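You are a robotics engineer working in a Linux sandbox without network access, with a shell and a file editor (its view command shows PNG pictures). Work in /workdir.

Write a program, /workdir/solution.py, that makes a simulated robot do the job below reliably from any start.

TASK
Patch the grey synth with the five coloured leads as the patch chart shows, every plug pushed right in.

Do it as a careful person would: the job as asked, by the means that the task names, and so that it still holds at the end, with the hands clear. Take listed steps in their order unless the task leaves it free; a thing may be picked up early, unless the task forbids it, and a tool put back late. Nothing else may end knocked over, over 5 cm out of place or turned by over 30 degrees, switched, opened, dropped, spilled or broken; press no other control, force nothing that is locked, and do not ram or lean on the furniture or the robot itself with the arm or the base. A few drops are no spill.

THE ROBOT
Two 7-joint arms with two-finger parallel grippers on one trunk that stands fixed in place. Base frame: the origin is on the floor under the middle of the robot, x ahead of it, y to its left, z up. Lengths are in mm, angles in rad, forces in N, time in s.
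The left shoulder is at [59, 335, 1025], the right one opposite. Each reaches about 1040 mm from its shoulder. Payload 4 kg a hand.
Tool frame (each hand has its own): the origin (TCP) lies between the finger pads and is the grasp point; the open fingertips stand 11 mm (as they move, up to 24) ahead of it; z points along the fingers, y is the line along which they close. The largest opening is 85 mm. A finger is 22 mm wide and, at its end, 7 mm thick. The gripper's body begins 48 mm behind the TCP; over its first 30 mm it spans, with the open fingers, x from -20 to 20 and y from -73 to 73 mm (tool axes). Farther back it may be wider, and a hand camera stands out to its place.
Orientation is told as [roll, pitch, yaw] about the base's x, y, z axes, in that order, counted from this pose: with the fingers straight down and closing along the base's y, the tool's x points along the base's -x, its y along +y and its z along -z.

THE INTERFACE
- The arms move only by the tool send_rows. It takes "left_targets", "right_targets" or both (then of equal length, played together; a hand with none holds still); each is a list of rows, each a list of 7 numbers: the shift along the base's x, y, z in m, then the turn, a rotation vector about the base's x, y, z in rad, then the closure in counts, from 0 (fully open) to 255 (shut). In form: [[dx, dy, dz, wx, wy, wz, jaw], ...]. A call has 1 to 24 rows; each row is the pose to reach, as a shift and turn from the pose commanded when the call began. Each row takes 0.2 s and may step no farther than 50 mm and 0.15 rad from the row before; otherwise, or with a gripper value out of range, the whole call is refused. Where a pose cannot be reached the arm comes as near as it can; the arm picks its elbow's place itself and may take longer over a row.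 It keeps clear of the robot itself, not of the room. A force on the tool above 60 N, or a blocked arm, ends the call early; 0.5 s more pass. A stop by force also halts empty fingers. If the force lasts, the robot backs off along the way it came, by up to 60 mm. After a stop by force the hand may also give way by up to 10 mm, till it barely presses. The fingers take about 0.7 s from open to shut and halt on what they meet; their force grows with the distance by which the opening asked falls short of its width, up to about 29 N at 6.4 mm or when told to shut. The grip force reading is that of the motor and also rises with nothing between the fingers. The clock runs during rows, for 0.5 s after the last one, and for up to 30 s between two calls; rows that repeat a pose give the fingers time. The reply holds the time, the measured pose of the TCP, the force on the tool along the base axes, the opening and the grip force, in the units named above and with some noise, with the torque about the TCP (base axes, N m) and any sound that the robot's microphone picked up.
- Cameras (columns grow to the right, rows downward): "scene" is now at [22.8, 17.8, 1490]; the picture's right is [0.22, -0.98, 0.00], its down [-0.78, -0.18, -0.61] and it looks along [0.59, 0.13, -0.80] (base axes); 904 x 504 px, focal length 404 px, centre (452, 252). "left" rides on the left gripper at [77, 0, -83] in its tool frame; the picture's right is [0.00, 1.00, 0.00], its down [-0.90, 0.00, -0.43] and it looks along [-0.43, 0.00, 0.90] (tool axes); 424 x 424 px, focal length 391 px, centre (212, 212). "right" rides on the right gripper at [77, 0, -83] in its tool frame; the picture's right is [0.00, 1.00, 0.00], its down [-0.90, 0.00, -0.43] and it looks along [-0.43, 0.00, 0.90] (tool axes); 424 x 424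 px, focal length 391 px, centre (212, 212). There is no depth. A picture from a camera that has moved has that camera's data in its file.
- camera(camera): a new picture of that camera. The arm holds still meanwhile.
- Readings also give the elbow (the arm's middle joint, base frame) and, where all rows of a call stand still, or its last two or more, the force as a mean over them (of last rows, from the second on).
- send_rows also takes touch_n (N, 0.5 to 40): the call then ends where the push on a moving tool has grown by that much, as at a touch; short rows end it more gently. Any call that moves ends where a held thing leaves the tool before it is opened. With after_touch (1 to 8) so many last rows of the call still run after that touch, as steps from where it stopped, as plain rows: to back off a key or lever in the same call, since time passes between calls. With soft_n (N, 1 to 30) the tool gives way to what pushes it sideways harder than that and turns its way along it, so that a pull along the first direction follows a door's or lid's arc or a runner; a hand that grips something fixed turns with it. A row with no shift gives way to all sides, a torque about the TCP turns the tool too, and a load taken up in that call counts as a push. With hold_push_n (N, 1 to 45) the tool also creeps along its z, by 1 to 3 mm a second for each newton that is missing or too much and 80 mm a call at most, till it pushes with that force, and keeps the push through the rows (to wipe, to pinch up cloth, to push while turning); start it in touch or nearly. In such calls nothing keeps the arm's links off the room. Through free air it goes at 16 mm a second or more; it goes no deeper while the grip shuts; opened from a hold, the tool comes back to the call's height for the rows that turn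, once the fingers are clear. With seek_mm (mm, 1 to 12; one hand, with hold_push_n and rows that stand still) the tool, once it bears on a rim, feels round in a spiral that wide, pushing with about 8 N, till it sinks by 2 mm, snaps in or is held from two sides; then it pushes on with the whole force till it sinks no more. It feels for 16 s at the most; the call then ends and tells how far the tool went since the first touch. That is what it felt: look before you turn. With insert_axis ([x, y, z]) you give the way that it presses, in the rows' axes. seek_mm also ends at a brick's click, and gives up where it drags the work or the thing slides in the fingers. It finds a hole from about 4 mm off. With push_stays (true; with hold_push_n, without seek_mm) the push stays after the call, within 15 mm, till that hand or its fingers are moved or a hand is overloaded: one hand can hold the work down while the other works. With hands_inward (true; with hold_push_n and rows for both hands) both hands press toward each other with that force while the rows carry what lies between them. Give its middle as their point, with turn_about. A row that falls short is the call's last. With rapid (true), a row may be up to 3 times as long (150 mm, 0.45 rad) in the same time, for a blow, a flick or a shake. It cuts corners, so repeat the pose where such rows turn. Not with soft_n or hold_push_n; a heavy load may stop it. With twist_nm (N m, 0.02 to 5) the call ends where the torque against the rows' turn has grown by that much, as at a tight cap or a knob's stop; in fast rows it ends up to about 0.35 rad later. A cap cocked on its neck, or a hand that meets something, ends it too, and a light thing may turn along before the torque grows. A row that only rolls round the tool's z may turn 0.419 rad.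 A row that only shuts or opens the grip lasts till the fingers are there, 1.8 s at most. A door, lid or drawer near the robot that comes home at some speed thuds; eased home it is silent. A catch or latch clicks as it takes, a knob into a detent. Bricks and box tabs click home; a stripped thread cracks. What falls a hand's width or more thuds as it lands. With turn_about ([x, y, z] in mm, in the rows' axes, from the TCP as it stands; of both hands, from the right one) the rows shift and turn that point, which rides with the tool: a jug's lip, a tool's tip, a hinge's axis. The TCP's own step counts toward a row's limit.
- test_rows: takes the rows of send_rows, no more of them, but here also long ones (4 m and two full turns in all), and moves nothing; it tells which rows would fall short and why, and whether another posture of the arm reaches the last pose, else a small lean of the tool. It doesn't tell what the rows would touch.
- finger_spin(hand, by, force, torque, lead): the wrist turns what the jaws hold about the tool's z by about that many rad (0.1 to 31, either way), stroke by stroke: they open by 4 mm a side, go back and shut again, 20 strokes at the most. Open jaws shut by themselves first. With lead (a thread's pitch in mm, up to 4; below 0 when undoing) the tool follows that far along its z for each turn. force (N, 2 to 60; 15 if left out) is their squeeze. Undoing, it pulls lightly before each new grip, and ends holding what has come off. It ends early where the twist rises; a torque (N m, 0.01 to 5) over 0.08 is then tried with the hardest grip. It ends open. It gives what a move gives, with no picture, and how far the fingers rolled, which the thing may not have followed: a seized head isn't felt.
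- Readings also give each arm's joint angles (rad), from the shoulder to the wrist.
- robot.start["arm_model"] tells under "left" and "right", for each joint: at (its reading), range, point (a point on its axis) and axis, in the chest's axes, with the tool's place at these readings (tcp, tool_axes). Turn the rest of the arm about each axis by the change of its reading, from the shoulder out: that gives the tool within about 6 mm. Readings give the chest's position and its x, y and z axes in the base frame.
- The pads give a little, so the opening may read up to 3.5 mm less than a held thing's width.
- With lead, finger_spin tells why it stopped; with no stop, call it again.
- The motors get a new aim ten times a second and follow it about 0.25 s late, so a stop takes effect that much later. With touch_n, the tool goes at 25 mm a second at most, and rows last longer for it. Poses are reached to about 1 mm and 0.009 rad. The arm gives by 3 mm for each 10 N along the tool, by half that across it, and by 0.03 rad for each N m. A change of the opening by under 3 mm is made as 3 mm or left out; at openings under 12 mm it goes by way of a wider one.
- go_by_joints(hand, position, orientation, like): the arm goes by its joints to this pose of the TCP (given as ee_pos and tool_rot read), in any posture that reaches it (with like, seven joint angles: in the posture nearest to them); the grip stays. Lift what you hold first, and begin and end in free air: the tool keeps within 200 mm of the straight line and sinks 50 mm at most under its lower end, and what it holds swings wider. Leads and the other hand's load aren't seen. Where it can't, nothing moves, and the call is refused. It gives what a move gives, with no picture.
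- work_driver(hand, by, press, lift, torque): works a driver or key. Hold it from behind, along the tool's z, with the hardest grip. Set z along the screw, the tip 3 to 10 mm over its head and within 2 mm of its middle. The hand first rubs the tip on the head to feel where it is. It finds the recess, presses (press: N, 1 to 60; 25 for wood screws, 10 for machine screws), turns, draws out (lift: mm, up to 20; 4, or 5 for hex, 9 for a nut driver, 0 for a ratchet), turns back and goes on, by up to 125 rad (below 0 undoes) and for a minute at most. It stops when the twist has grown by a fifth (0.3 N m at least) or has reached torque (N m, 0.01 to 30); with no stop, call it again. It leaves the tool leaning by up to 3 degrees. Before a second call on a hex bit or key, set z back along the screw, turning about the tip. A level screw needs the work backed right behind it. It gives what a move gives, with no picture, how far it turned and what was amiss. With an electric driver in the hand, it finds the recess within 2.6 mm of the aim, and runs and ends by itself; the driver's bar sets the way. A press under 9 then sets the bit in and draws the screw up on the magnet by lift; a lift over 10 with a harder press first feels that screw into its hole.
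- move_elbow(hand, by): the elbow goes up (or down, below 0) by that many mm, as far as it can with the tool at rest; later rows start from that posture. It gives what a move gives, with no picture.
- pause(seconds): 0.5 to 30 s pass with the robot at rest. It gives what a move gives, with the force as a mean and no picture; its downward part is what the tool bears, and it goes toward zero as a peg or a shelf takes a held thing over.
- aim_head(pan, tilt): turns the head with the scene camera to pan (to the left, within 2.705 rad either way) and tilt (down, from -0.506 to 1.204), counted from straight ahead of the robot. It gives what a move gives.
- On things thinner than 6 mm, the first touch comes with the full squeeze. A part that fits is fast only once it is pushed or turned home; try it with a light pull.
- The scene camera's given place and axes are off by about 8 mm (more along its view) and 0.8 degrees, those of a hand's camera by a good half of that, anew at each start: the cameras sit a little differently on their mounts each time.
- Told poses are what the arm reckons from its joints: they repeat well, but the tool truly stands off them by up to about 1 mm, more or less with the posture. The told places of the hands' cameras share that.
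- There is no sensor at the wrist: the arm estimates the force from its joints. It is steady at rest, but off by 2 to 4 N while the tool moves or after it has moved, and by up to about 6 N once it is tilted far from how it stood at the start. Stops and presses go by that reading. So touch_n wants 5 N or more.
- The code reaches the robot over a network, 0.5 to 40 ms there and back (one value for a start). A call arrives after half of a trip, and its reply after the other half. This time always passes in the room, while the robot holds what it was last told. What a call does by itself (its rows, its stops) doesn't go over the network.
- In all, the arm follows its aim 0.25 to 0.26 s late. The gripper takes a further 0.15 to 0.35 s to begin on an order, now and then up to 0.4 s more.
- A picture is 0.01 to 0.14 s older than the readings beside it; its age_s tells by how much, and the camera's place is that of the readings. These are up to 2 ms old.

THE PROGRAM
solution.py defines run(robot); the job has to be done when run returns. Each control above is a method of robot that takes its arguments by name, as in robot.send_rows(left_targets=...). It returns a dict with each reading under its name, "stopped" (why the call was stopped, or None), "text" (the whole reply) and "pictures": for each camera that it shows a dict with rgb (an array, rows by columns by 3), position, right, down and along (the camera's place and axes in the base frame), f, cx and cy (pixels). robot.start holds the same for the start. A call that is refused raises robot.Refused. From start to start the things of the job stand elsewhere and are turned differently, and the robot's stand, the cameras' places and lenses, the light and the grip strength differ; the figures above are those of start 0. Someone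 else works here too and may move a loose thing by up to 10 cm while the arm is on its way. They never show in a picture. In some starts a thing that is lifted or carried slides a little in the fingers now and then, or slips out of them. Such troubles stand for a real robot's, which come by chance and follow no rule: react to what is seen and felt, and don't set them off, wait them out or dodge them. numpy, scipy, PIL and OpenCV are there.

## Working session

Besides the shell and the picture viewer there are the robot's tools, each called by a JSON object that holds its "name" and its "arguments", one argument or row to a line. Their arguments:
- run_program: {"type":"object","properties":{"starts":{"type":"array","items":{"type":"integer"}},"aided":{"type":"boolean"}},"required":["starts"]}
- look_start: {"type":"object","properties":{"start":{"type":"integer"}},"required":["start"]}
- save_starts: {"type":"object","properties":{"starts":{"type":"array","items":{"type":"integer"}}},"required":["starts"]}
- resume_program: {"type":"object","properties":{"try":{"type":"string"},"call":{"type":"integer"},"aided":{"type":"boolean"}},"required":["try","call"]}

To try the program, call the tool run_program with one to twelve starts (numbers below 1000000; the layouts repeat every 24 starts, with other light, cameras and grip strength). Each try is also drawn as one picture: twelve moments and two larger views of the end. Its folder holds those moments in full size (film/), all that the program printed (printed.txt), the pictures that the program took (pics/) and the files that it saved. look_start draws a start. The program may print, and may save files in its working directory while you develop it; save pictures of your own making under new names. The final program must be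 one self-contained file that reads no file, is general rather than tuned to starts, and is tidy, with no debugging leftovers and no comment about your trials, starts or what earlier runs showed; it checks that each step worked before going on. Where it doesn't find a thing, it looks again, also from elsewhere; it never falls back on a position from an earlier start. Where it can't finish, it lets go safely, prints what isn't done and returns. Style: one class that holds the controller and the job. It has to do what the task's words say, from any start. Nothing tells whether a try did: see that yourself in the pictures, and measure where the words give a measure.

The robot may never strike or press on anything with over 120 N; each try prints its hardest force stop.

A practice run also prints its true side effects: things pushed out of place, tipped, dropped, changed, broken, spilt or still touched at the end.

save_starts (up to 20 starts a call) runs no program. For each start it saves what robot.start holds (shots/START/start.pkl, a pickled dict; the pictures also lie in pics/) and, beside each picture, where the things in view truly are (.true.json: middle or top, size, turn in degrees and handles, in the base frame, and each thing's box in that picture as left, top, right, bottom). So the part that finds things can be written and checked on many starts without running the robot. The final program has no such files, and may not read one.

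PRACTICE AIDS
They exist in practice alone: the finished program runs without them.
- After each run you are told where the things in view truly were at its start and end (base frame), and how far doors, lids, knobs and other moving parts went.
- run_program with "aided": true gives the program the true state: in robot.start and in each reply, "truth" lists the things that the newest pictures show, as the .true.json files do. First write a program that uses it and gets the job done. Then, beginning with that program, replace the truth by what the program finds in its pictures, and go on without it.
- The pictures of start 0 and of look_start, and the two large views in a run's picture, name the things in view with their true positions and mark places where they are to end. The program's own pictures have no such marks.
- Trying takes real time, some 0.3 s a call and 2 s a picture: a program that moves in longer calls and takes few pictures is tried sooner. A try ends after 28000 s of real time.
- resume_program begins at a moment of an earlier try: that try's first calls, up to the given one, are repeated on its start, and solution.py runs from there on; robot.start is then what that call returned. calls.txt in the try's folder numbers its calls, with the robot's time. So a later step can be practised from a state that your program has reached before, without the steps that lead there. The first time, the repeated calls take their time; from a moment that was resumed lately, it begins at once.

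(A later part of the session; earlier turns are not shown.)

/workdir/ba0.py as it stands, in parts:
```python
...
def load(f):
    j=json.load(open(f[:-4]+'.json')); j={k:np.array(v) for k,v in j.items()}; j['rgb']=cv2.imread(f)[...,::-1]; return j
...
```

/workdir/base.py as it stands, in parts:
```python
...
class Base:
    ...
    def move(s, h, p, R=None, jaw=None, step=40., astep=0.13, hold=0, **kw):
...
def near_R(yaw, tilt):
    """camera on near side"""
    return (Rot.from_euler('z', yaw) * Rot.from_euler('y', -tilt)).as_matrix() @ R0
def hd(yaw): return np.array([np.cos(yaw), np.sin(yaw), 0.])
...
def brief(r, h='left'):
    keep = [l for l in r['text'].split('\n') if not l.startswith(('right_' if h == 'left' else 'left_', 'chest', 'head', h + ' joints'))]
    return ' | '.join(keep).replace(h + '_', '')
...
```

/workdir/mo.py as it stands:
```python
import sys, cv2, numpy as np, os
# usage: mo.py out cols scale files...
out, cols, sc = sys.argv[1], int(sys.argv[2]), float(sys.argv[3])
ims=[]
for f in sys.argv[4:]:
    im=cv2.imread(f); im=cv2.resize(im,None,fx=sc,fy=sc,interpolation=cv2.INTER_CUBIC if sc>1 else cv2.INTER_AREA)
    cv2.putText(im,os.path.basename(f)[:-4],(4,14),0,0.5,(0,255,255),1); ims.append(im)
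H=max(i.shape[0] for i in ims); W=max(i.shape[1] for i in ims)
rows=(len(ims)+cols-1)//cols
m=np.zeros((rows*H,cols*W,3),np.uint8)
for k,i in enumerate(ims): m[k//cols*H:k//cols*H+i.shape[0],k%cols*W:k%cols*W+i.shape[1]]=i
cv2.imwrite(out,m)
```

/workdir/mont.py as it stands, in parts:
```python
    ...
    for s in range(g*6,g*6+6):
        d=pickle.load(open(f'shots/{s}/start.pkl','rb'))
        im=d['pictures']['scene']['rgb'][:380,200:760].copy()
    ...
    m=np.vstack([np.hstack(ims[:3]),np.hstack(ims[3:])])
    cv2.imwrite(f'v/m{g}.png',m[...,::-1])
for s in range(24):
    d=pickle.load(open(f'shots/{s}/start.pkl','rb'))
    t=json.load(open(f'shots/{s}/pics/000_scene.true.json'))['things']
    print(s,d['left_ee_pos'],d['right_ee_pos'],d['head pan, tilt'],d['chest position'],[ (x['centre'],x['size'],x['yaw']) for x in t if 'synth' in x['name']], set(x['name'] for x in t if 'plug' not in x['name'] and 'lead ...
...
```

```bash
cd /workdir; R=$(ls -d runs/* | tail -1); cut -c1-420 $R/printed.txt; python3 mo.py v/a.png 5 0.85 $(ls $R/pics/*.png | grep -v scene | tail -n +3)
```

```text
[ 571.68856582 -182.07622785  878.70128417] time_s: 13.1 | ee_pos: [571.8, -181.9, 878.6] | tool_rot: [-0.017, 1.52, -1.738] | wrist_force: [-2.1, 3.1, -1.5] | torque: [0.09, 0.04, -0.2] | grip_width: 85.3 | gripper_force: 0.1 | joint angles: [-0.895, 1.525, -1.035, 1.613, -0.501, 0.84, 2.269] | elbow: [316.0, -663.3, 1049.7]
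down time_s: 19.4 | ee_pos: [555.6, 52.1, 756.0] | tool_rot: [-0.001, -0.26, -0.002] | wrist_force: [0.2, 0.6, -1.3] | mean force: [0.03, 0.44, -1.07] | torque: [-0.14, -0.12, 0.0] | grip_width: 27.9 | gripper_force: 0.0 | joint angles: [0.518, 0.841, -0.106, 1.662, 0.501, 0.471, 2.133] | elbow: [335.1, 179.2, 1305.8]
shut time_s: 21.1 | ee_pos: [555.7, 52.0, 756.5] | tool_rot: [-0.001, -0.26, -0.002] | wrist_force: [0.5, 0.5, -0.2] | mean force: [0.33, 0.58, -0.58] | torque: [-0.05, -0.14, 0.05] | grip_width: 12.0 | gripper_force: 29.5 | joint angles: [0.518, 0.84, -0.106, 1.662, 0.501, 0.471, 2.133] | elbow: [334.0, 179.0, 1306.0]
[589, 52, 780] time_s: 22.7 | ee_pos: [555.2, 52.0, 800.4] | tool_rot: [0.0, -0.26, -0.002] | wrist_force: [0.5, 1.0, -1.2] | mean force: [0.51, 0.83, -1.0] | torque: [-0.07, 0.02, -0.11] | grip_width: 12.0 | gripper_force: 28.9 | joint angles: [0.503, 0.761, -0.134, 1.644, 0.449, 0.565, 2.194] | elbow: [316.1, 195.0, 1329.9]
    [([561.0, 52.0, 780.0], -90.0, 90), ([562.0, 7.0, 736.0], -90.0, 90)]
[589, 120, 780] time_s: 24.7 | ee_pos: [555.4, 119.8, 800.6] | tool_rot: [-0.001, -0.26, -0.002] | wrist_force: [0.2, 0.2, -1.0] | mean force: [0.15, 0.36, -0.97] | torque: [-0.01, -0.16, 0.02] | grip_width: 12.0 | gripper_force: 28.9 | joint angles: [0.365, 0.709, -0.152, 1.77, 0.48, 0.478, 2.267] | elbow: [316.8, 238.0, 1345.0]
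    [([562.0, 120.0, 780.0], -90.0, 90), ([563.0, 11.0, 736.0], -111.0, 90)]
[589, 190, 780] time_s: 26.6 | ee_pos: [555.2, 189.5, 800.4] | tool_rot: [0.0, -0.26, -0.002] | wrist_force: [0.8, 1.7, -0.9] | mean force: [0.85, 1.82, -0.82] | torque: [-0.11, -0.16, -0.11] | grip_width: 12.0 | gripper_force: 28.2 | joint angles: [0.195, 0.674, -0.185, 1.864, 0.513, 0.408, 2.365] | elbow: [318.1, 284.0, 1353.9]
    [([561.0, 190.0, 780.0], -90.0, 90), ([558.0, 20.0, 736.0], -134.0, 90)]
[589, 260, 780] time_s: 28.6 | ee_pos: [555.6, 259.5, 800.2] | tool_rot: [0.0, -0.26, -0.002] | wrist_force: [0.2, 0.8, -0.2] | mean force: [0.33, 0.92, -0.21] | torque: [-0.18, -0.11, -0.07] | grip_width: 12.0 | gripper_force: 28.6 | joint angles: [0.0, 0.656, -0.236, 1.92, 0.541, 0.367, 2.487] | elbow: [316.0, 336.2, 1359.0]
    [([562.0, 260.0, 780.0], -90.0, 90), ([540.0, 58.0, 736.0], -147.0, 90)]
[589, 260, 860] time_s: 30.8 | ee_pos: [555.3, 259.7, 880.8] | tool_rot: [0.0, -0.26, -0.002] | wrist_force: [0.1, -0.3, -0.9] | mean force: [0.07, -0.38, -0.58] | torque: [0.09, 0.01, -0.05] | grip_width: 12.0 | gripper_force: 28.9 | joint angles: [-0.086, 0.513, -0.353, 1.845, 0.407, 0.588, 2.625] | elbow: [263.1, 352.9, 1392.0]
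    [([562.0, 260.0, 860.0], -90.0, 90), ([524.0, 97.0, 736.0], -159.0, 88)]
[589, 260, 940] time_s: 33.0 | ee_pos: [555.4, 260.0, 960.4] | tool_rot: [0.0, -0.26, -0.002] | wrist_force: [0.1, 0.9, -0.4] | mean force: [-0.03, 0.95, -0.13] | torque: [-0.22, 0.01, -0.45] | grip_width: 12.0 | gripper_force: 29.3 | joint angles: [-0.155, 0.405, -0.443, 1.723, 0.316, 0.817, 2.719] | elbow: [220.0, 361.1, 1413.0]
    [([562.0, 260.0, 940.0], -90.0, 90), ([504.0, 147.0, 743.0], 119.0, 63)]
[589, 260, 1020] time_s: 35.2 | ee_pos: [555.2, 259.7, 1040.6] | tool_rot: [0.0, -0.26, -0.002] | wrist_force: [-0.3, 1.1, -1.0] | mean force: [-0.4, 1.21, -0.78] | torque: [-0.13, -0.1, 0.03] | grip_width: 12.0 | gripper_force: 28.7 | joint angles: [-0.188, 0.33, -0.485, 1.555, 0.25, 1.051, 2.791] | elbow: [189.9, 360.9, 1424.0]
    [([561.0, 260.0, 1020.0], -90.0, 90), ([493.0, 214.0, 756.0], 98.0, 19)]
[520, 330, 1020] time_s: 37.6 | ee_pos: [486.9, 329.8, 1040.4] | tool_rot: [0.0, -0.26, -0.002] | wrist_force: [1.2, 1.8, -0.7] | mean force: [1.01, 1.87, -0.64] | torque: [-0.12, 0.02, -0.06] | grip_width: 12.0 | gripper_force: 29.0 | joint angles: [-0.424, 0.147, -0.482, 1.773, 0.094, 0.977, 3.056] | elbow: [110.9, 360.1, 1440.9]
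    [([493.0, 330.0, 1020.0], -90.0, 90), ([493.0, 214.0, 756.0], 98.0, 20)]
[520, 330, 900] time_s: 40.2 | ee_pos: [486.2, 330.0, 920.1] | tool_rot: [0.0, -0.26, -0.002] | wrist_force: [1.0, 1.0, -1.3] | mean force: [1.15, 1.05, -1.51] | torque: [-0.16, 0.16, 0.07] | grip_width: 12.0 | gripper_force: 28.9 | joint angles: [-0.349, 0.307, -0.431, 2.021, 0.25, 0.592, 2.908] | elbow: [175.1, 378.1, 1426.9]
    [([493.0, 330.0, 899.0], -90.0, 90), ([479.0, 221.0, 736.0], -140.0, 90)]
[560, 330, 800] time_s: 42.8 | ee_pos: [526.9, 330.4, 820.2] | tool_rot: [0.0, -0.26, -0.002] | wrist_force: [-0.1, 1.7, 0.1] | mean force: [0.1, 1.66, -0.14] | torque: [-0.38, -0.22, 0.0] | grip_width: 12.0 | gripper_force: 28.8 | joint angles: [-0.222, 0.572, -0.302, 2.021, 0.501, 0.346, 2.677] | elbow: [279.0, 385.0, 1380.0]
    [([533.0, 330.0, 800.0], -90.0, 90), ([484.0, 223.0, 736.0], -134.0, 90)]
[620, 330, 738] time_s: 44.9 | ee_pos: [586.7, 329.7, 758.5] | tool_rot: [0.0, -0.26, -0.002] | wrist_force: [-0.4, 1.8, -1.9] | mean force: [-0.33, 1.86, -2.03] | torque: [-0.31, -0.17, 0.13] | grip_width: 12.0 | gripper_force: 29.0 | joint angles: [-0.159, 0.78, -0.232, 1.852, 0.555, 0.304, 2.642] | elbow: [350.0, 382.2, 1325.1]
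    [([593.0, 330.0, 738.0], -90.0, 90), ([485.0, 222.0, 736.0], -132.0, 90)]
    [([592.0, 332.0, 738.0], -106.0, 81), ([485.0, 222.0, 736.0], -133.0, 90)]
down time_s: 53.0 | ee_pos: [598.5, 110.4, 756.2] | tool_rot: [-0.002, -0.26, -0.258] | wrist_force: [0.3, 1.3, 0.1] | mean force: [0.49, 1.18, -0.16] | torque: [-0.2, 0.0, -0.03] | grip_width: 28.8 | gripper_force: 0.0 | joint angles: [0.232, 0.866, -0.279, 1.646, 0.583, 0.452, 2.508] | elbow: [372.1, 261.8, 1299.1]
shut time_s: 54.9 | ee_pos: [598.6, 110.3, 756.7] | tool_rot: [-0.002, -0.26, -0.258] | wrist_force: [0.5, 1.1, 1.4] | mean force: [0.45, 1.25, 0.89] | torque: [-0.16, -0.04, 0.03] | grip_width: 12.0 | gripper_force: 29.2 | joint angles: [0.232, 0.866, -0.279, 1.646, 0.583, 0.452, 2.508] | elbow: [372.1, 261.8, 1299.1]
    [([602.0, 123.0, 736.0], -36.0, 90), ([624.0, -53.0, 788.0], -88.0, 91)]
ins time_s: 64.8 | ee_pos: [666.8, -51.4, 787.0] | tool_rot: [0.005, -0.249, 0.047] | wrist_force: [-10.8, 2.2, 1.0] | mean force: [-10.55, 2.14, 0.73] | torque: [-0.28, -0.09, 0.13] | grip_width: 12.0 | gripper_force: 29.0 | joint angles: [0.539, 1.103, -0.237, 0.92, 0.45, 0.979, 2.243] | elbow: [385.0, 143.1, 1216.0] | heard: snap
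    [([603.0, 118.0, 736.0], -29.0, 90), ([670.0, -51.0, 767.0], -88.0, 91)]
down time_s: 74.0 | ee_pos: [600.1, 112.1, 755.9] | tool_rot: [0.002, -0.264, 1.061] | wrist_force: [0.0, 1.2, -0.5] | mean force: [0.07, 1.14, -0.58] | torque: [0.0, 0.08, 0.12] | grip_width: 28.8 | gripper_force: 0.0 | joint angles: [0.553, 0.96, 0.061, 1.346, 0.283, 0.859, 1.375] | elbow: [356.1, 153.1, 1266.0]
shut time_s: 75.7 | ee_pos: [600.3, 112.0, 756.4] | tool_rot: [0.0, -0.264, 1.061] | wrist_force: [0.8, 1.0, 0.6] | mean force: [0.38, 1.11, 0.12] | torque: [0.03, 0.05, 0.04] | grip_width: 12.0 | gripper_force: 28.6 | joint angles: [0.553, 0.96, 0.061, 1.346, 0.283, 0.859, 1.375] | elbow: [356.1, 153.7, 1266.0]
ins time_s: 85.8 | ee_pos: [664.4, -32.5, 822.4] | tool_rot: [0.007, -0.246, 0.042] | wrist_force: [-12.4, 4.5, 2.0] | mean force: [-12.65, 4.55, 2.24] | torque: [-0.23, 0.0, 0.15] | grip_width: 12.0 | gripper_force: 28.9 | joint angles: [0.506, 1.03, -0.251, 0.965, 0.442, 1.007, 2.272] | elbow: [377.2, 161.0, 1243.2] | heard: snap
    [([669.0, -32.0, 802.0], -87.0, 91), ([670.0, -51.0, 767.0], -87.0, 91)]
```

View /workdir/v/a.png

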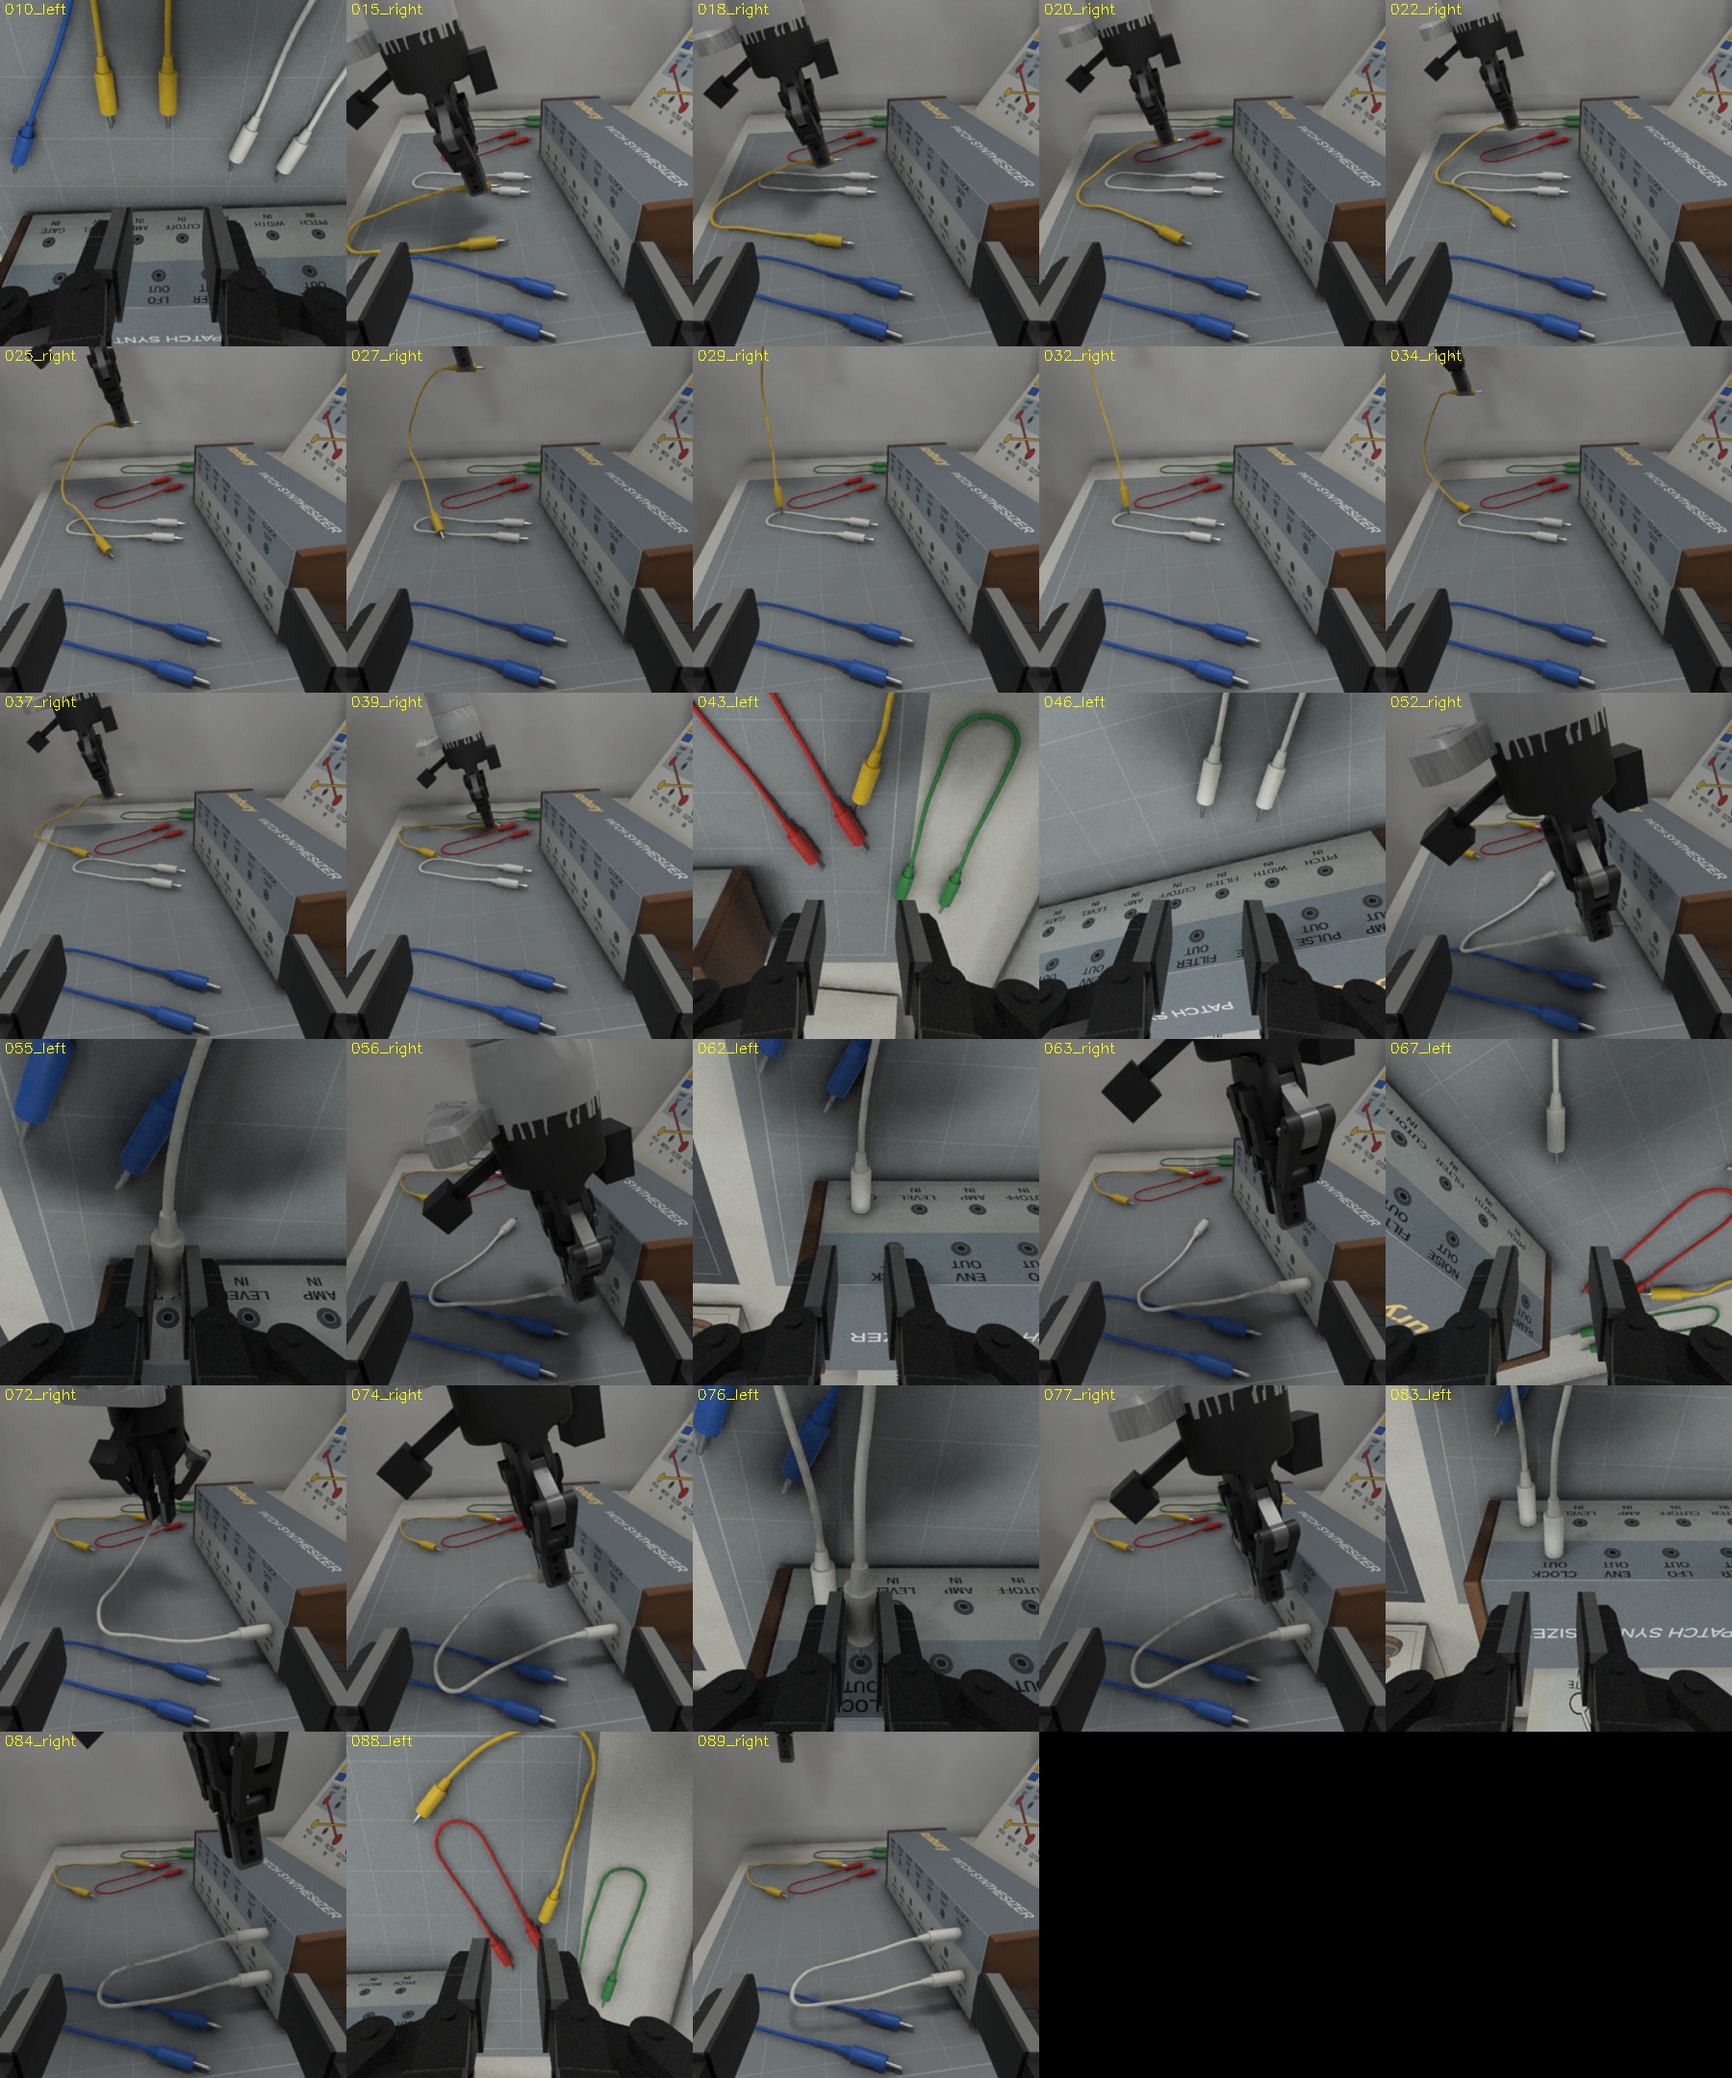

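```bash
cd /workdir; cat > exp.py <<'E'
def run(robot):
    b = Base(robot); L = 'left'; log = []
    def cam(c, tag):
        p = b.cam(c); log.append(dict(tag=tag, cam=c, pic=p, truth=b.shot.get('truth'), state={k: v for k, v in b.last.items() if k not in ('pictures', 'truth', 'text')}))
    b.move('right', [380, -400, 1120], near_R(0, 0))
    b.move(L, [400, 420, 1120], near_R(0.15, 0), hold=2)
    b.last = robot.aim_head(pan=0.25, tilt=0.82); cam('scene', 'head')
    syn = [t for t in b.shot['truth'] if 'synth' in t['name']]
    print(b.shot['truth'])
    if not syn: return
    yaw = np.radians(syn[0]['yaw'] + 90); n = hd(yaw); u = np.cross(n, Z)
    O = np.array(syn[0]['centre']) - 48 * n; O[2] = 730
    def view(U, D, H, yw, tilt, tag):
        R = near_R(yw, np.radians(tilt))
        r = b.move(L, O + U * u - D * n + H * Z - R @ [77, 0, -83], R, hold=2); print(tag, brief(r)); cam(L, tag)
    view(-220, 210, 380, 0.15, -10, 'top0')
    view(0, 210, 380, 0, -10, 'top1')
    view(190, 230, 380, -0.1, -5, 'top2')
    view(70, 230, 230, yaw, 25, 'pan0')
    view(-70, 230, 230, yaw, 25, 'pan1')
    view(120, 170, 200, yaw + 0.6, 20, 'pan2')
    b.move(L, b.cmd[L][0], jaw=205, hold=4); cam(L, 'narrow')
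    pickle.dump(dict(log=log, start={k: v for k, v in robot.start.items() if k != 'pictures'}), open('survey.pkl', 'wb'))
E
cat base.py exp.py > solution.py
```

```text
(no output)
```

{"name": "run_program", "arguments": {
  "starts": [1,12],
  "aided": true
}}

```text
start 1: the program ran to its end; ended at 5 s after 4 calls; force stops 0; side effects: none; picture: runs/006_start1/film.png
truly, at the start (base frame, mm): green patch lead middle [603.0, 371.0, 733.0]; green plug middle [693.0, 398.0, 736.0], turned -85.0 degrees; green plug middle [696.0, 356.0, 736.0], turned -85.0 degrees; red patch lead middle [508.0, 251.0, 733.0]; red plug middle [602.0, 258.0, 736.0], turned -99.0 degrees; red plug middle [595.0, 216.0, 736.0], turned -99.0 degrees; white patch lead middle [515.0, 157.0, 733.0]; white plug middle [605.0, 129.0, 736.0], turned -120.0 degrees; white plug middle [584.0, 93.0, 736.0], turned -120.0 degrees; yellow patch lead middle [488.0, 25.0, 733.0]; yellow plug middle [579.0, 51.0, 736.0], turned -87.0 degrees; yellow plug middle [581.0, 9.0, 736.0], turned -87.0 degrees; blue patch lead middle [483.0, -102.0, 733.0]; blue plug middle [576.0, -87.0, 736.0], turned -94.0 degrees; blue plug middle [573.0, -129.0, 736.0], turned -94.0 degrees; black piano key middle [527.0, -696.0, 744.0], turned -93.0 degrees
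truly, at the end (base frame, mm): green patch lead middle [603.0, 371.0, 733.0]; green plug middle [693.0, 398.0, 736.0], turned -85.0 degrees; green plug middle [696.0, 356.0, 736.0], turned -85.0 degrees; red patch lead middle [508.0, 251.0, 733.0]; red plug middle [602.0, 258.0, 736.0], turned -99.0 degrees; red plug middle [595.0, 216.0, 736.0], turned -99.0 degrees; white patch lead middle [515.0, 157.0, 733.0]; white plug middle [605.0, 129.0, 736.0], turned -120.0 degrees; white plug middle [584.0, 93.0, 736.0], turned -120.0 degrees; yellow patch lead middle [488.0, 25.0, 733.0]; yellow plug middle [579.0, 51.0, 736.0], turned -87.0 degrees; yellow plug middle [581.0, 9.0, 736.0], turned -87.0 degrees; blue patch lead middle [483.0, -102.0, 733.0]; blue plug middle [576.0, -87.0, 736.0], turned -94.0 degrees; blue plug middle [573.0, -129.0, 736.0], turned -94.0 degrees; model hip block middle [515.0, -360.0, 742.0], turned -78.0 degrees
[{'name': 'green patch lead', 'centre': [603.0, 371.0, 733.0], 'corners': [[553.0, 385.0, 732.0], [553.0, 351.0, 732.0], [671.0, 354.0, 736.0], [668.0, 396.0, 736.0]], 'top_z': 736.0}, {'name': 'green plug', 'centre': [693.0, 398.0, 736.0], 'size': [12.0, 12.0, 54.0], 'yaw': -85.0, 'tilt': 90, 'foot_top_z': [730.0, 742.0]}, {'name': 'green plug', 'centre': [696.0, 356.0, 736.0], 'size': [12.0, 12.0, 54.0], 'yaw': -85.0, 'tilt': 90, 'foot_top_z': [730.0, 742.0]}, {'name': 'red patch lead', 'centre': [508.0, 251.0, 733.0], 'corners': [[454.0, 244.0, 732.0], [570.0, 220.0, 736.0], [577.0, 262.0, 736.0], [460.0, 274.0, 732.0]], 'top_z': 736.0}, {'name': 'red plug', 'centre': [602.0, 258.0, 736.0], 'size': [12.0, 12.0, 54.0], 'yaw': -99.0, 'tilt': 90, 'foot_top_z': [730.0, 742.0]}, {'name': 'red plug', 'centre': [595.0, 216.0, 736.0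], 'size': [12.0, 12.0, 54.0], 'yaw': -99.0, 'tilt': 90, 'foot_top_z': [730.0, 742.0]}, {'name': 'white patch lead', 'centre': [515.0, 157.0, 733.0], 'corners': [[463.0, 169.0, 732.0], [562.0, 105.0, 736.0], [583.0, 142.0, 736.0], [482.0, 198.0, 732.0]], 'top_z': 736.0}, {'name': 'white plug', 'centre': [605.0, 129.0, 736.0], 'size': [12.0, 12.0, 54.0], 'yaw': -120.0, 'tilt': 90, 'foot_top_z': [730.0, 742.0]}, {'name': 'white plug', 'centre': [584.0, 93.0, 736.0], 'size': [12.0, 12.0, 54.0], 'yaw': -120.0, 'tilt': 90, 'foot_top_z': [730.0, 742.0]}, {'name': 'yellow patch lead', 'centre': [488.0, 25.0, 733.0], 'corners': [[433.0, 36.0, 732.0], [436.0, 6.0, 732.0], [556.0, 8.0, 736.0], [554.0, 50.0, 736.0]], 'top_z': 736.0}, {'name': 'yellow plug', 'centre': [579.0, 51.0, 736.0], 'size': [12.0, 12.0, 54.0], 'yaw': -87.0, 'tilt': 90, 'foot_top_z': [730.0, 742.0]}, {'name': 'yellow plug', 'centre': [581.0, 9.0, 736.0], 'size': [12.0, 12.0, 54.0], 'yaw': -87.0, 'tilt': 90, 'foot_top_z': [730.0, 742.0]}, {'name': 'blue patch lead', 'centre': [483.0, -102.0, 733.0], 'corners': [[429.0, -115.0, 732.0], [548.0, -127.0, 736.0], [551.0, -85.0, 736.0], [434.0, -83.0, 732.0]], 'top_z': 736.0}, {'name': 'blue plug', 'centre': [576.0, -87.0, 736.0], 'size': [12.0, 12.0, 54.0], 'yaw': -94.0, 'tilt': 90, 'foot_top_z': [730.0, 742.0]}, {'name': 'blue plug', 'centre': [573.0, -129.0, 736.0], 'size': [12.0, 12.0, 54.0], 'yaw': -94.0, 'tilt': 90, 'foot_top_z': [730.0, 742.0]}, {'name': 'model hip block', 'centre': [515.0, -360.0, 742.0], 'size': [62.0, 28.0, 25.0], 'yaw': -78.0, 'tilt': 0, 'foot_top_z': [730.0, 755.0]}]

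start 12: the program ran to its end; ended at 7 s after 4 calls; force stops 0; side effects: none; picture: runs/006_start12/film.png
truly, at the start (base frame, mm): green patch lead middle [566.0, 462.0, 733.0]; green plug middle [654.0, 492.0, 736.0], turned -83.0 degrees; green plug middle [659.0, 451.0, 736.0], turned -83.0 degrees; red patch lead middle [466.0, 386.0, 733.0]; red plug middle [557.0, 408.0, 736.0], turned -90.0 degrees; red plug middle [557.0, 366.0, 736.0], turned -90.0 degrees; white patch lead middle [512.0, 323.0, 733.0]; white plug middle [605.0, 335.0, 736.0], turned -95.0 degrees; white plug middle [601.0, 293.0, 736.0], turned -95.0 degrees; yellow patch lead middle [506.0, 222.0, 733.0]; yellow plug middle [599.0, 231.0, 736.0], turned -97.0 degrees; yellow plug middle [594.0, 189.0, 736.0], turned -97.0 degrees; blue patch lead middle [499.0, 44.0, 733.0]; blue plug middle [593.0, 51.0, 736.0], turned -100.0 degrees; blue plug middle [586.0, 9.0, 736.0], turned -99.0 degrees; model head middle [461.0, -155.0, 740.0], turned -60.0 degrees
truly, at the end (base frame, mm): green patch lead middle [566.0, 462.0, 733.0]; green plug middle [654.0, 492.0, 736.0], turned -83.0 degrees; green plug middle [659.0, 451.0, 736.0], turned -83.0 degrees; red patch lead middle [466.0, 386.0, 733.0]; red plug middle [557.0, 408.0, 736.0], turned -90.0 degrees; red plug middle [557.0, 366.0, 736.0], turned -90.0 degrees; white patch lead middle [512.0, 323.0, 733.0]; white plug middle [605.0, 335.0, 736.0], turned -95.0 degrees; white plug middle [601.0, 293.0, 736.0], turned -95.0 degrees; yellow patch lead middle [506.0, 222.0, 733.0]; yellow plug middle [599.0, 231.0, 736.0], turned -97.0 degrees; yellow plug middle [594.0, 189.0, 736.0], turned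 -97.0 degrees; blue patch lead middle [499.0, 44.0, 733.0]; blue plug middle [593.0, 51.0, 736.0], turned -100.0 degrees; blue plug middle [586.0, 9.0, 736.0], turned -99.0 degrees; model hip block middle [465.0, -260.0, 742.0], turned -78.0 degrees
[{'name': 'green patch lead', 'centre': [566.0, 462.0, 733.0], 'corners': [[515.0, 475.0, 732.0], [517.0, 441.0, 732.0], [634.0, 448.0, 736.0], [629.0, 490.0, 736.0]], 'top_z': 736.0}, {'name': 'green plug', 'centre': [654.0, 492.0, 736.0], 'size': [12.0, 12.0, 54.0], 'yaw': -83.0, 'tilt': 90, 'foot_top_z': [730.0, 742.0]}, {'name': 'green plug', 'centre': [659.0, 451.0, 736.0], 'size': [12.0, 12.0, 54.0], 'yaw': -83.0, 'tilt': 90, 'foot_top_z': [730.0, 742.0]}, {'name': 'red patch lead', 'centre': [466.0, 386.0, 733.0], 'corners': [[415.0, 402.0, 732.0], [414.0, 370.0, 732.0], [532.0, 366.0, 736.0], [532.0, 408.0, 736.0]], 'top_z': 736.0}, {'name': 'red plug', 'centre': [557.0, 408.0, 736.0], 'size': [12.0, 12.0, 54.0], 'yaw': -90.0, 'tilt': 90, 'foot_top_z': [730.0, 742.0]}, {'name': 'red plug', 'centre': [557.0, 366.0, 736.0], 'size': [12.0, 12.0, 54.0], 'yaw': -90.0, 'tilt': 90, 'foot_top_z': [730.0, 742.0]}, {'name': 'white patch lead', 'centre': [512.0, 323.0, 733.0], 'corners': [[460.0, 312.0, 732.0], [576.0, 295.0, 736.0], [580.0, 337.0, 736.0], [465.0, 346.0, 732.0]], 'top_z': 736.0}, {'name': 'white plug', 'centre': [605.0, 335.0, 736.0], 'size': [12.0, 12.0, 54.0], 'yaw': -95.0, 'tilt': 90, 'foot_top_z': [730.0, 742.0]}, {'name': 'white plug', 'centre': [601.0, 293.0, 736.0], 'size': [12.0, 12.0, 54.0], 'yaw': -95.0, 'tilt': 90, 'foot_top_z': [730.0, 742.0]}, {'name': 'yellow patch lead', 'centre': [506.0, 222.0, 733.0], 'corners': [[451.0, 212.0, 732.0], [569.0, 193.0, 736.0], [575.0, 234.0, 736.0], [453.0, 242.0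, 732.0]], 'top_z': 736.0}, {'name': 'yellow plug', 'centre': [599.0, 231.0, 736.0], 'size': [12.0, 12.0, 54.0], 'yaw': -97.0, 'tilt': 90, 'foot_top_z': [730.0, 742.0]}, {'name': 'yellow plug', 'centre': [594.0, 189.0, 736.0], 'size': [12.0, 12.0, 54.0], 'yaw': -97.0, 'tilt': 90, 'foot_top_z': [730.0, 742.0]}, {'name': 'blue patch lead', 'centre': [499.0, 44.0, 733.0], 'corners': [[444.0, 37.0, 732.0], [561.0, 13.0, 736.0], [568.0, 55.0, 736.0], [452.0, 68.0, 732.0]], 'top_z': 736.0}, {'name': 'blue plug', 'centre': [593.0, 51.0, 736.0], 'size': [12.0, 12.0, 54.0], 'yaw': -100.0, 'tilt': 90, 'foot_top_z': [730.0, 742.0]}, {'name': 'blue plug', 'centre': [586.0, 9.0, 736.0], 'size': [12.0, 12.0, 54.0], 'yaw': -99.0, 'tilt': 90, 'foot_top_z': [730.0, 742.0]}, {'name': 'model hip block', 'centre': [465.0, -260.0, 742.0], 'size': [62.0, 28.0, 25.0], 'yaw': -78.0, 'tilt': 0, 'foot_top_z': [730.0, 755.0]}]
```

```bash
cd /workdir; ls runs/*/ | tail -22; R=$(ls -d runs/* | tail -1); cut -c1-420 $R/printed.txt; python3 mo.py v/a.png 4 1 $(ls $R/pics/*.png | grep left | tail -n +2)
```

```text
calls.txt
film
film.png
pics
printed.txt
solution.py

runs/006_start1/:
calls.txt
film
film.png
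pics
printed.txt
solution.py

runs/006_start12/:
calls.txt
film
film.png
pics
printed.txt
solution.py
[{'name': 'green patch lead', 'centre': [566.0, 462.0, 733.0], 'corners': [[515.0, 475.0, 732.0], [517.0, 441.0, 732.0], [634.0, 448.0, 736.0], [629.0, 490.0, 736.0]], 'top_z': 736.0}, {'name': 'green plug', 'centre': [654.0, 492.0, 736.0], 'size': [12.0, 12.0, 54.0], 'yaw': -83.0, 'tilt': 90, 'foot_top_z': [730.0, 742.0]}, {'name': 'green plug', 'centre': [659.0, 451.0, 736.0], 'size': [12.0, 12.0, 54.0], 'yaw': -83Traceback (most recent call last):
  File "/workdir/mo.py", line 8, in <module>
    H=max(i.shape[0] for i in ims); W=max(i.shape[1] for i in ims)
ValueError: max() iterable argument is empty
```

```bash
cd /workdir; cat > syn.py <<'E'
TABLE = 730.
def project(c, P):
    d = P - c['position']; z = d @ c['along']
    return np.stack([c['cx'] - .5 + c['f'] * (d @ c['right']) / z, c['cy'] - .5 + c['f'] * (d @ c['down']) / z], -1)
def balanced(rgb):
    im = rgb.astype(np.float32)
    g = im.mean(2); m = (g > 40) & (g < 235) & (im.max(2) - im.min(2) < 0.25 * g)
    ratio = np.median(im[m] / g[m][:, None], 0) if m.sum() > 500 else np.ones(3)
    return im / ratio.astype(np.float32)
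def find_synth(c):
    im = cv2.GaussianBlur(balanced(c['rgb']), (0, 0), 0.7)
    r, g, b = im[..., 0], im[..., 1], im[..., 2]
    warm = (r - b) / (r + b + 20)
    brown = np.clip(warm / 0.2, 0, 1) * np.clip((r - g) / (r + g + 20) / 0.08, 0, 1)
    cool = np.clip(-warm / 0.06, -1, 1)
    cheek = [(s * 154, -d, 100) for s in (-1, 1) for d in np.linspace(5, 90, 7)] + [(s * 154, 1, h) for s in (-1, 1) for h in np.linspace(10, 90, 7)]
    beside = [(s * 140, d, h) for s in (-1, 1) for d, h in [(-15, 97), (-45, 97), (-80, 97), (0, 80), (0, 50), (0, 20)]]
    lid = [(u, -d, 97) for u in np.linspace(-135, 135, 10) for d in (8, 30, 88)]
    def score(X, Y, A):
        tot = 0
        for pts, img, w in ((cheek, brown, 1), (beside, brown, -.7), (lid, cool, .4)):
            U, D, H = np.array(pts, float).T[:, :, None]
            s, k = np.sin(A), np.cos(A)
            P = np.stack([X + U * s - D * k, Y - U * k - D * s, TABLE + H + 0 * X], -1)
            p = project(c, P).astype(np.float32)
            v = np.concatenate([cv2.remap(img, q[..., 0], q[..., 1], cv2.INTER_LINEAR) for q in np.array_split(p, len(X) // 30000 + 1, 1)], 1)
            tot = tot + w * v.mean(0)
        return tot
    X, Y, A = [a.ravel() for a in np.meshgrid(np.arange(480, 880, 10.), np.arange(-200, 520, 5.), np.radians(np.arange(-40, 41, 4.)))]
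    k = score(X, Y, A).argmax()
    X, Y, A = [a.ravel() for a in np.meshgrid(X[k] + np.arange(-16, 17, 2.), Y[k] + np.arange(-8, 9, 1.), A[k] + np.radians(np.arange(-6, 6.1, .5)))]
    s = score(X, Y, A); k = s.argmax()
    return np.array([X[k], Y[k], TABLE]), A[k], s[k]
E
cat > t_syn.py <<'E'
exec(open('base.py').read()); exec(open('syn.py').read())
import json,time
ims=[]
for s in range(24):
    d=pickle.load(open(f'shots/{s}/start.pkl','rb')); c=d['pictures']['scene']; t0=time.time()
    O,yaw,sc=find_synth(c); n=hd(yaw); u=np.cross(n,Z)
    t=json.load(open(f'shots/{s}/pics/000_scene.true.json'))['things']
    tr=[(np.round(np.array(x['centre'])-48*hd(np.radians(x['yaw']+90)))[:2],x['yaw']+90) for x in t if 'synth' in x['name']]
    print(s,O[:2],round(np.degrees(yaw),1),round(sc,2),tr,' '.join('%s(%d,%d)'%(x['name'][0],(x['centre']-O)@u,-(x['centre']-O)@n) for x in t if 'plug' in x['name']))
    U,D=np.meshgrid(np.arange(-480,400,2.),np.arange(-300,380,2.))
    p=project(c,O+U[...,None]*u-D[...,None]*n).astype(np.float32); im=cv2.remap(c['rgb'],p[...,0],p[...,1],cv2.INTER_CUBIC)
    cv2.rectangle(im,(240-79,150-48),(240+79,150),(255,0,255),1); cv2.rectangle(im,(240-62,150),(240+62,150+82),(0,255,255),1); cv2.putText(im,str(s),(5,25),0,.9,(255,0,0),2); ims.append(im)
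for g in range(2): cv2.imwrite(f'v/m{g}.png',np.vstack([np.hstack(ims[g*12+4*r:g*12+4*r+4]) for r in range(3)])[...,::-1])
print(time.time()-t0)
E
python3 t_syn.py
```

```text
0 [682.  60.] 3.5 0.91 [(array([678.,  72.]), 3.0)] g(-346,-37) g(-304,-28) r(-264,36) r(-225,20) w(-92,60) w(-53,73) y(0,120) y(42,122) b(117,80) b(153,102)
1 [674.  94.] -10.5 1.04 [] g(-302,36) g(-261,26) r(-148,100) r(-105,99) w(-21,74) w(17,88) y(59,85) y(100,75) b(195,63) b(237,58)
2 [686.  40.] 14.5 0.89 [] g(-265,-86) g(-224,-78) r(-209,79) r(-170,97) w(-119,75) w(-82,96) y(-32,100) y(1,125) b(80,119) b(122,122)
3 [626. 115.] -8.5 1.2 [] g(-192,150) g(-161,127) r(-100,93) r(-59,87) w(-29,80) w(12,74) y(58,93) y(99,85) b(145,81) b(186,69)
4 [672. 133.] -7.5 0.96 [] g(-157,155) g(-117,147) r(-75,179) r(-32,179) w(4,167) w(46,172) y(200,-7) y(239,-23) b(219,99) b(261,92)
5 [758. 148.] -8.5 1.12 [] g(-174,219) g(-132,218) r(-59,144) r(-24,137) w(40,145) w(79,154) y(131,146) y(173,142) b(254,48) b(294,38)
6 [598. 136.] -7.0 1.04 [] g(-301,28) g(-263,47) r(-163,65) r(-121,75) w(-33,57) w(6,41) y(58,64) y(98,52) b(199,-75) b(240,-76)
7 [646. 127.] -6.5 0.86 [] g(-263,-14) g(-222,-25) r(-115,64) r(-73,68) w(6,50) w(47,57) y(94,87) y(136,90) b(208,-43) b(242,-66)
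8 [704. 149.] -13.5 1.25 [] g(-232,73) g(-190,82) r(-114,149) r(-73,139) w(-2,157) w(10,152) y(62,99) y(86,84) b(162,51) b(198,73)
9 [668.  95.] -14.0 1.09 [] g(-192,174) g(-156,153) r(-109,158) r(-73,138) w(-10,107) w(30,110) y(76,82) y(118,81) b(195,55) b(236,49)
10 [642. 165.] 18.5 0.7 [] g(-315,-107) g(-274,-116) r(-196,71) r(-155,81) w(-108,65) w(-71,84) y(-22,129) y(19,135) b(171,47) b(205,72)
11 [602. 168.] -11.0 0.98 [] g(-230,140) g(-189,147) r(-286,-4) r(-244,1) w(-60,94) w(-19,85) y(48,97) y(89,88) b(162,27) b(197,5)
12 [646. 254.] -7.5 1.03 [] g(-237,23) g(-197,12) r(-141,108) r(-99,102) w(-74,51) w(-32,49) y(28,43) y(71,43) b(208,26) b(250,27)
13 [692. 134.] -17.5 0.86 [] g(-254,97) g(-218,76) r(-95,125) r(-63,98) w(25,137) w(53,107) y(93,33) y(135,27) b(253,-93) b(294,-91)
14 [658. 106.] -0.5 0.94 [] g(-234,-4) g(-192,-3) r(-128,91) r(-87,100) w(-18,97) w(23,95) y(67,39) y(108,45) b(124,120) b(166,114)
15 [704. 155.] -1.5 0.84 [] g(-164,188) g(-123,179) r(-103,68) r(-61,78) w(6,82) w(41,103) y(116,116) y(154,132) b(202,-15) b(241,1)
16 [624. 144.] 1.5 1.05 [(array([611., 144.]), 1.0)] g(-229,-48) g(-190,-32) r(-102,68) r(-67,90) w(5,94) w(47,96) y(201,2) y(237,-19) b(219,98) b(255,76)
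17 [722. 202.] -7.5 1.25 [] g(-250,159) g(-208,160) r(-129,166) r(-91,185) w(-20,182) w(16,161) y(55,102) y(96,113) b(151,90) b(189,71)
18 [652. 160.] 11.0 0.71 [] g(-299,-113) g(-262,-95) r(-182,61) r(-141,74) w(-104,85) w(-63,93) y(2,107) y(44,112) b(164,58) b(205,68)
19 [610. 130.] -3.5 1.1 [(array([602., 104.]), -2.0)] g(-223,18) g(-185,37) r(-107,94) r(-67,107) w(9,73) w(49,63) y(93,62) y(134,54) b(253,-67) b(293,-59)
20 [738. 168.] 4.0 0.96 [] g(-211,116) g(-172,132) r(-90,92) r(-48,83) w(2,80) w(34,111) y(97,218) y(131,194) b(176,102) b(218,93)
21 [700. 193.] -21.5 0.77 [] g(-105,186) g(-64,180) r(-26,164) r(12,147) w(59,107) w(94,83) y(122,56) y(165,41) b(205,26) b(243,25)
22 [710.  87.] -3.5 0.91 [] g(-312,54) g(-272,66) r(-232,45) r(-191,37) w(-72,66) w(-30,58) y(40,132) y(78,151) b(146,154) b(183,175)
23 [702. 275.] -17.0 1.17 [] g(-123,188) g(-81,192) r(-39,140) r(1,145) w(56,142) w(72,131) y(154,74) y(195,76) b(246,87) b(286,76)
0.45250511169433594
```

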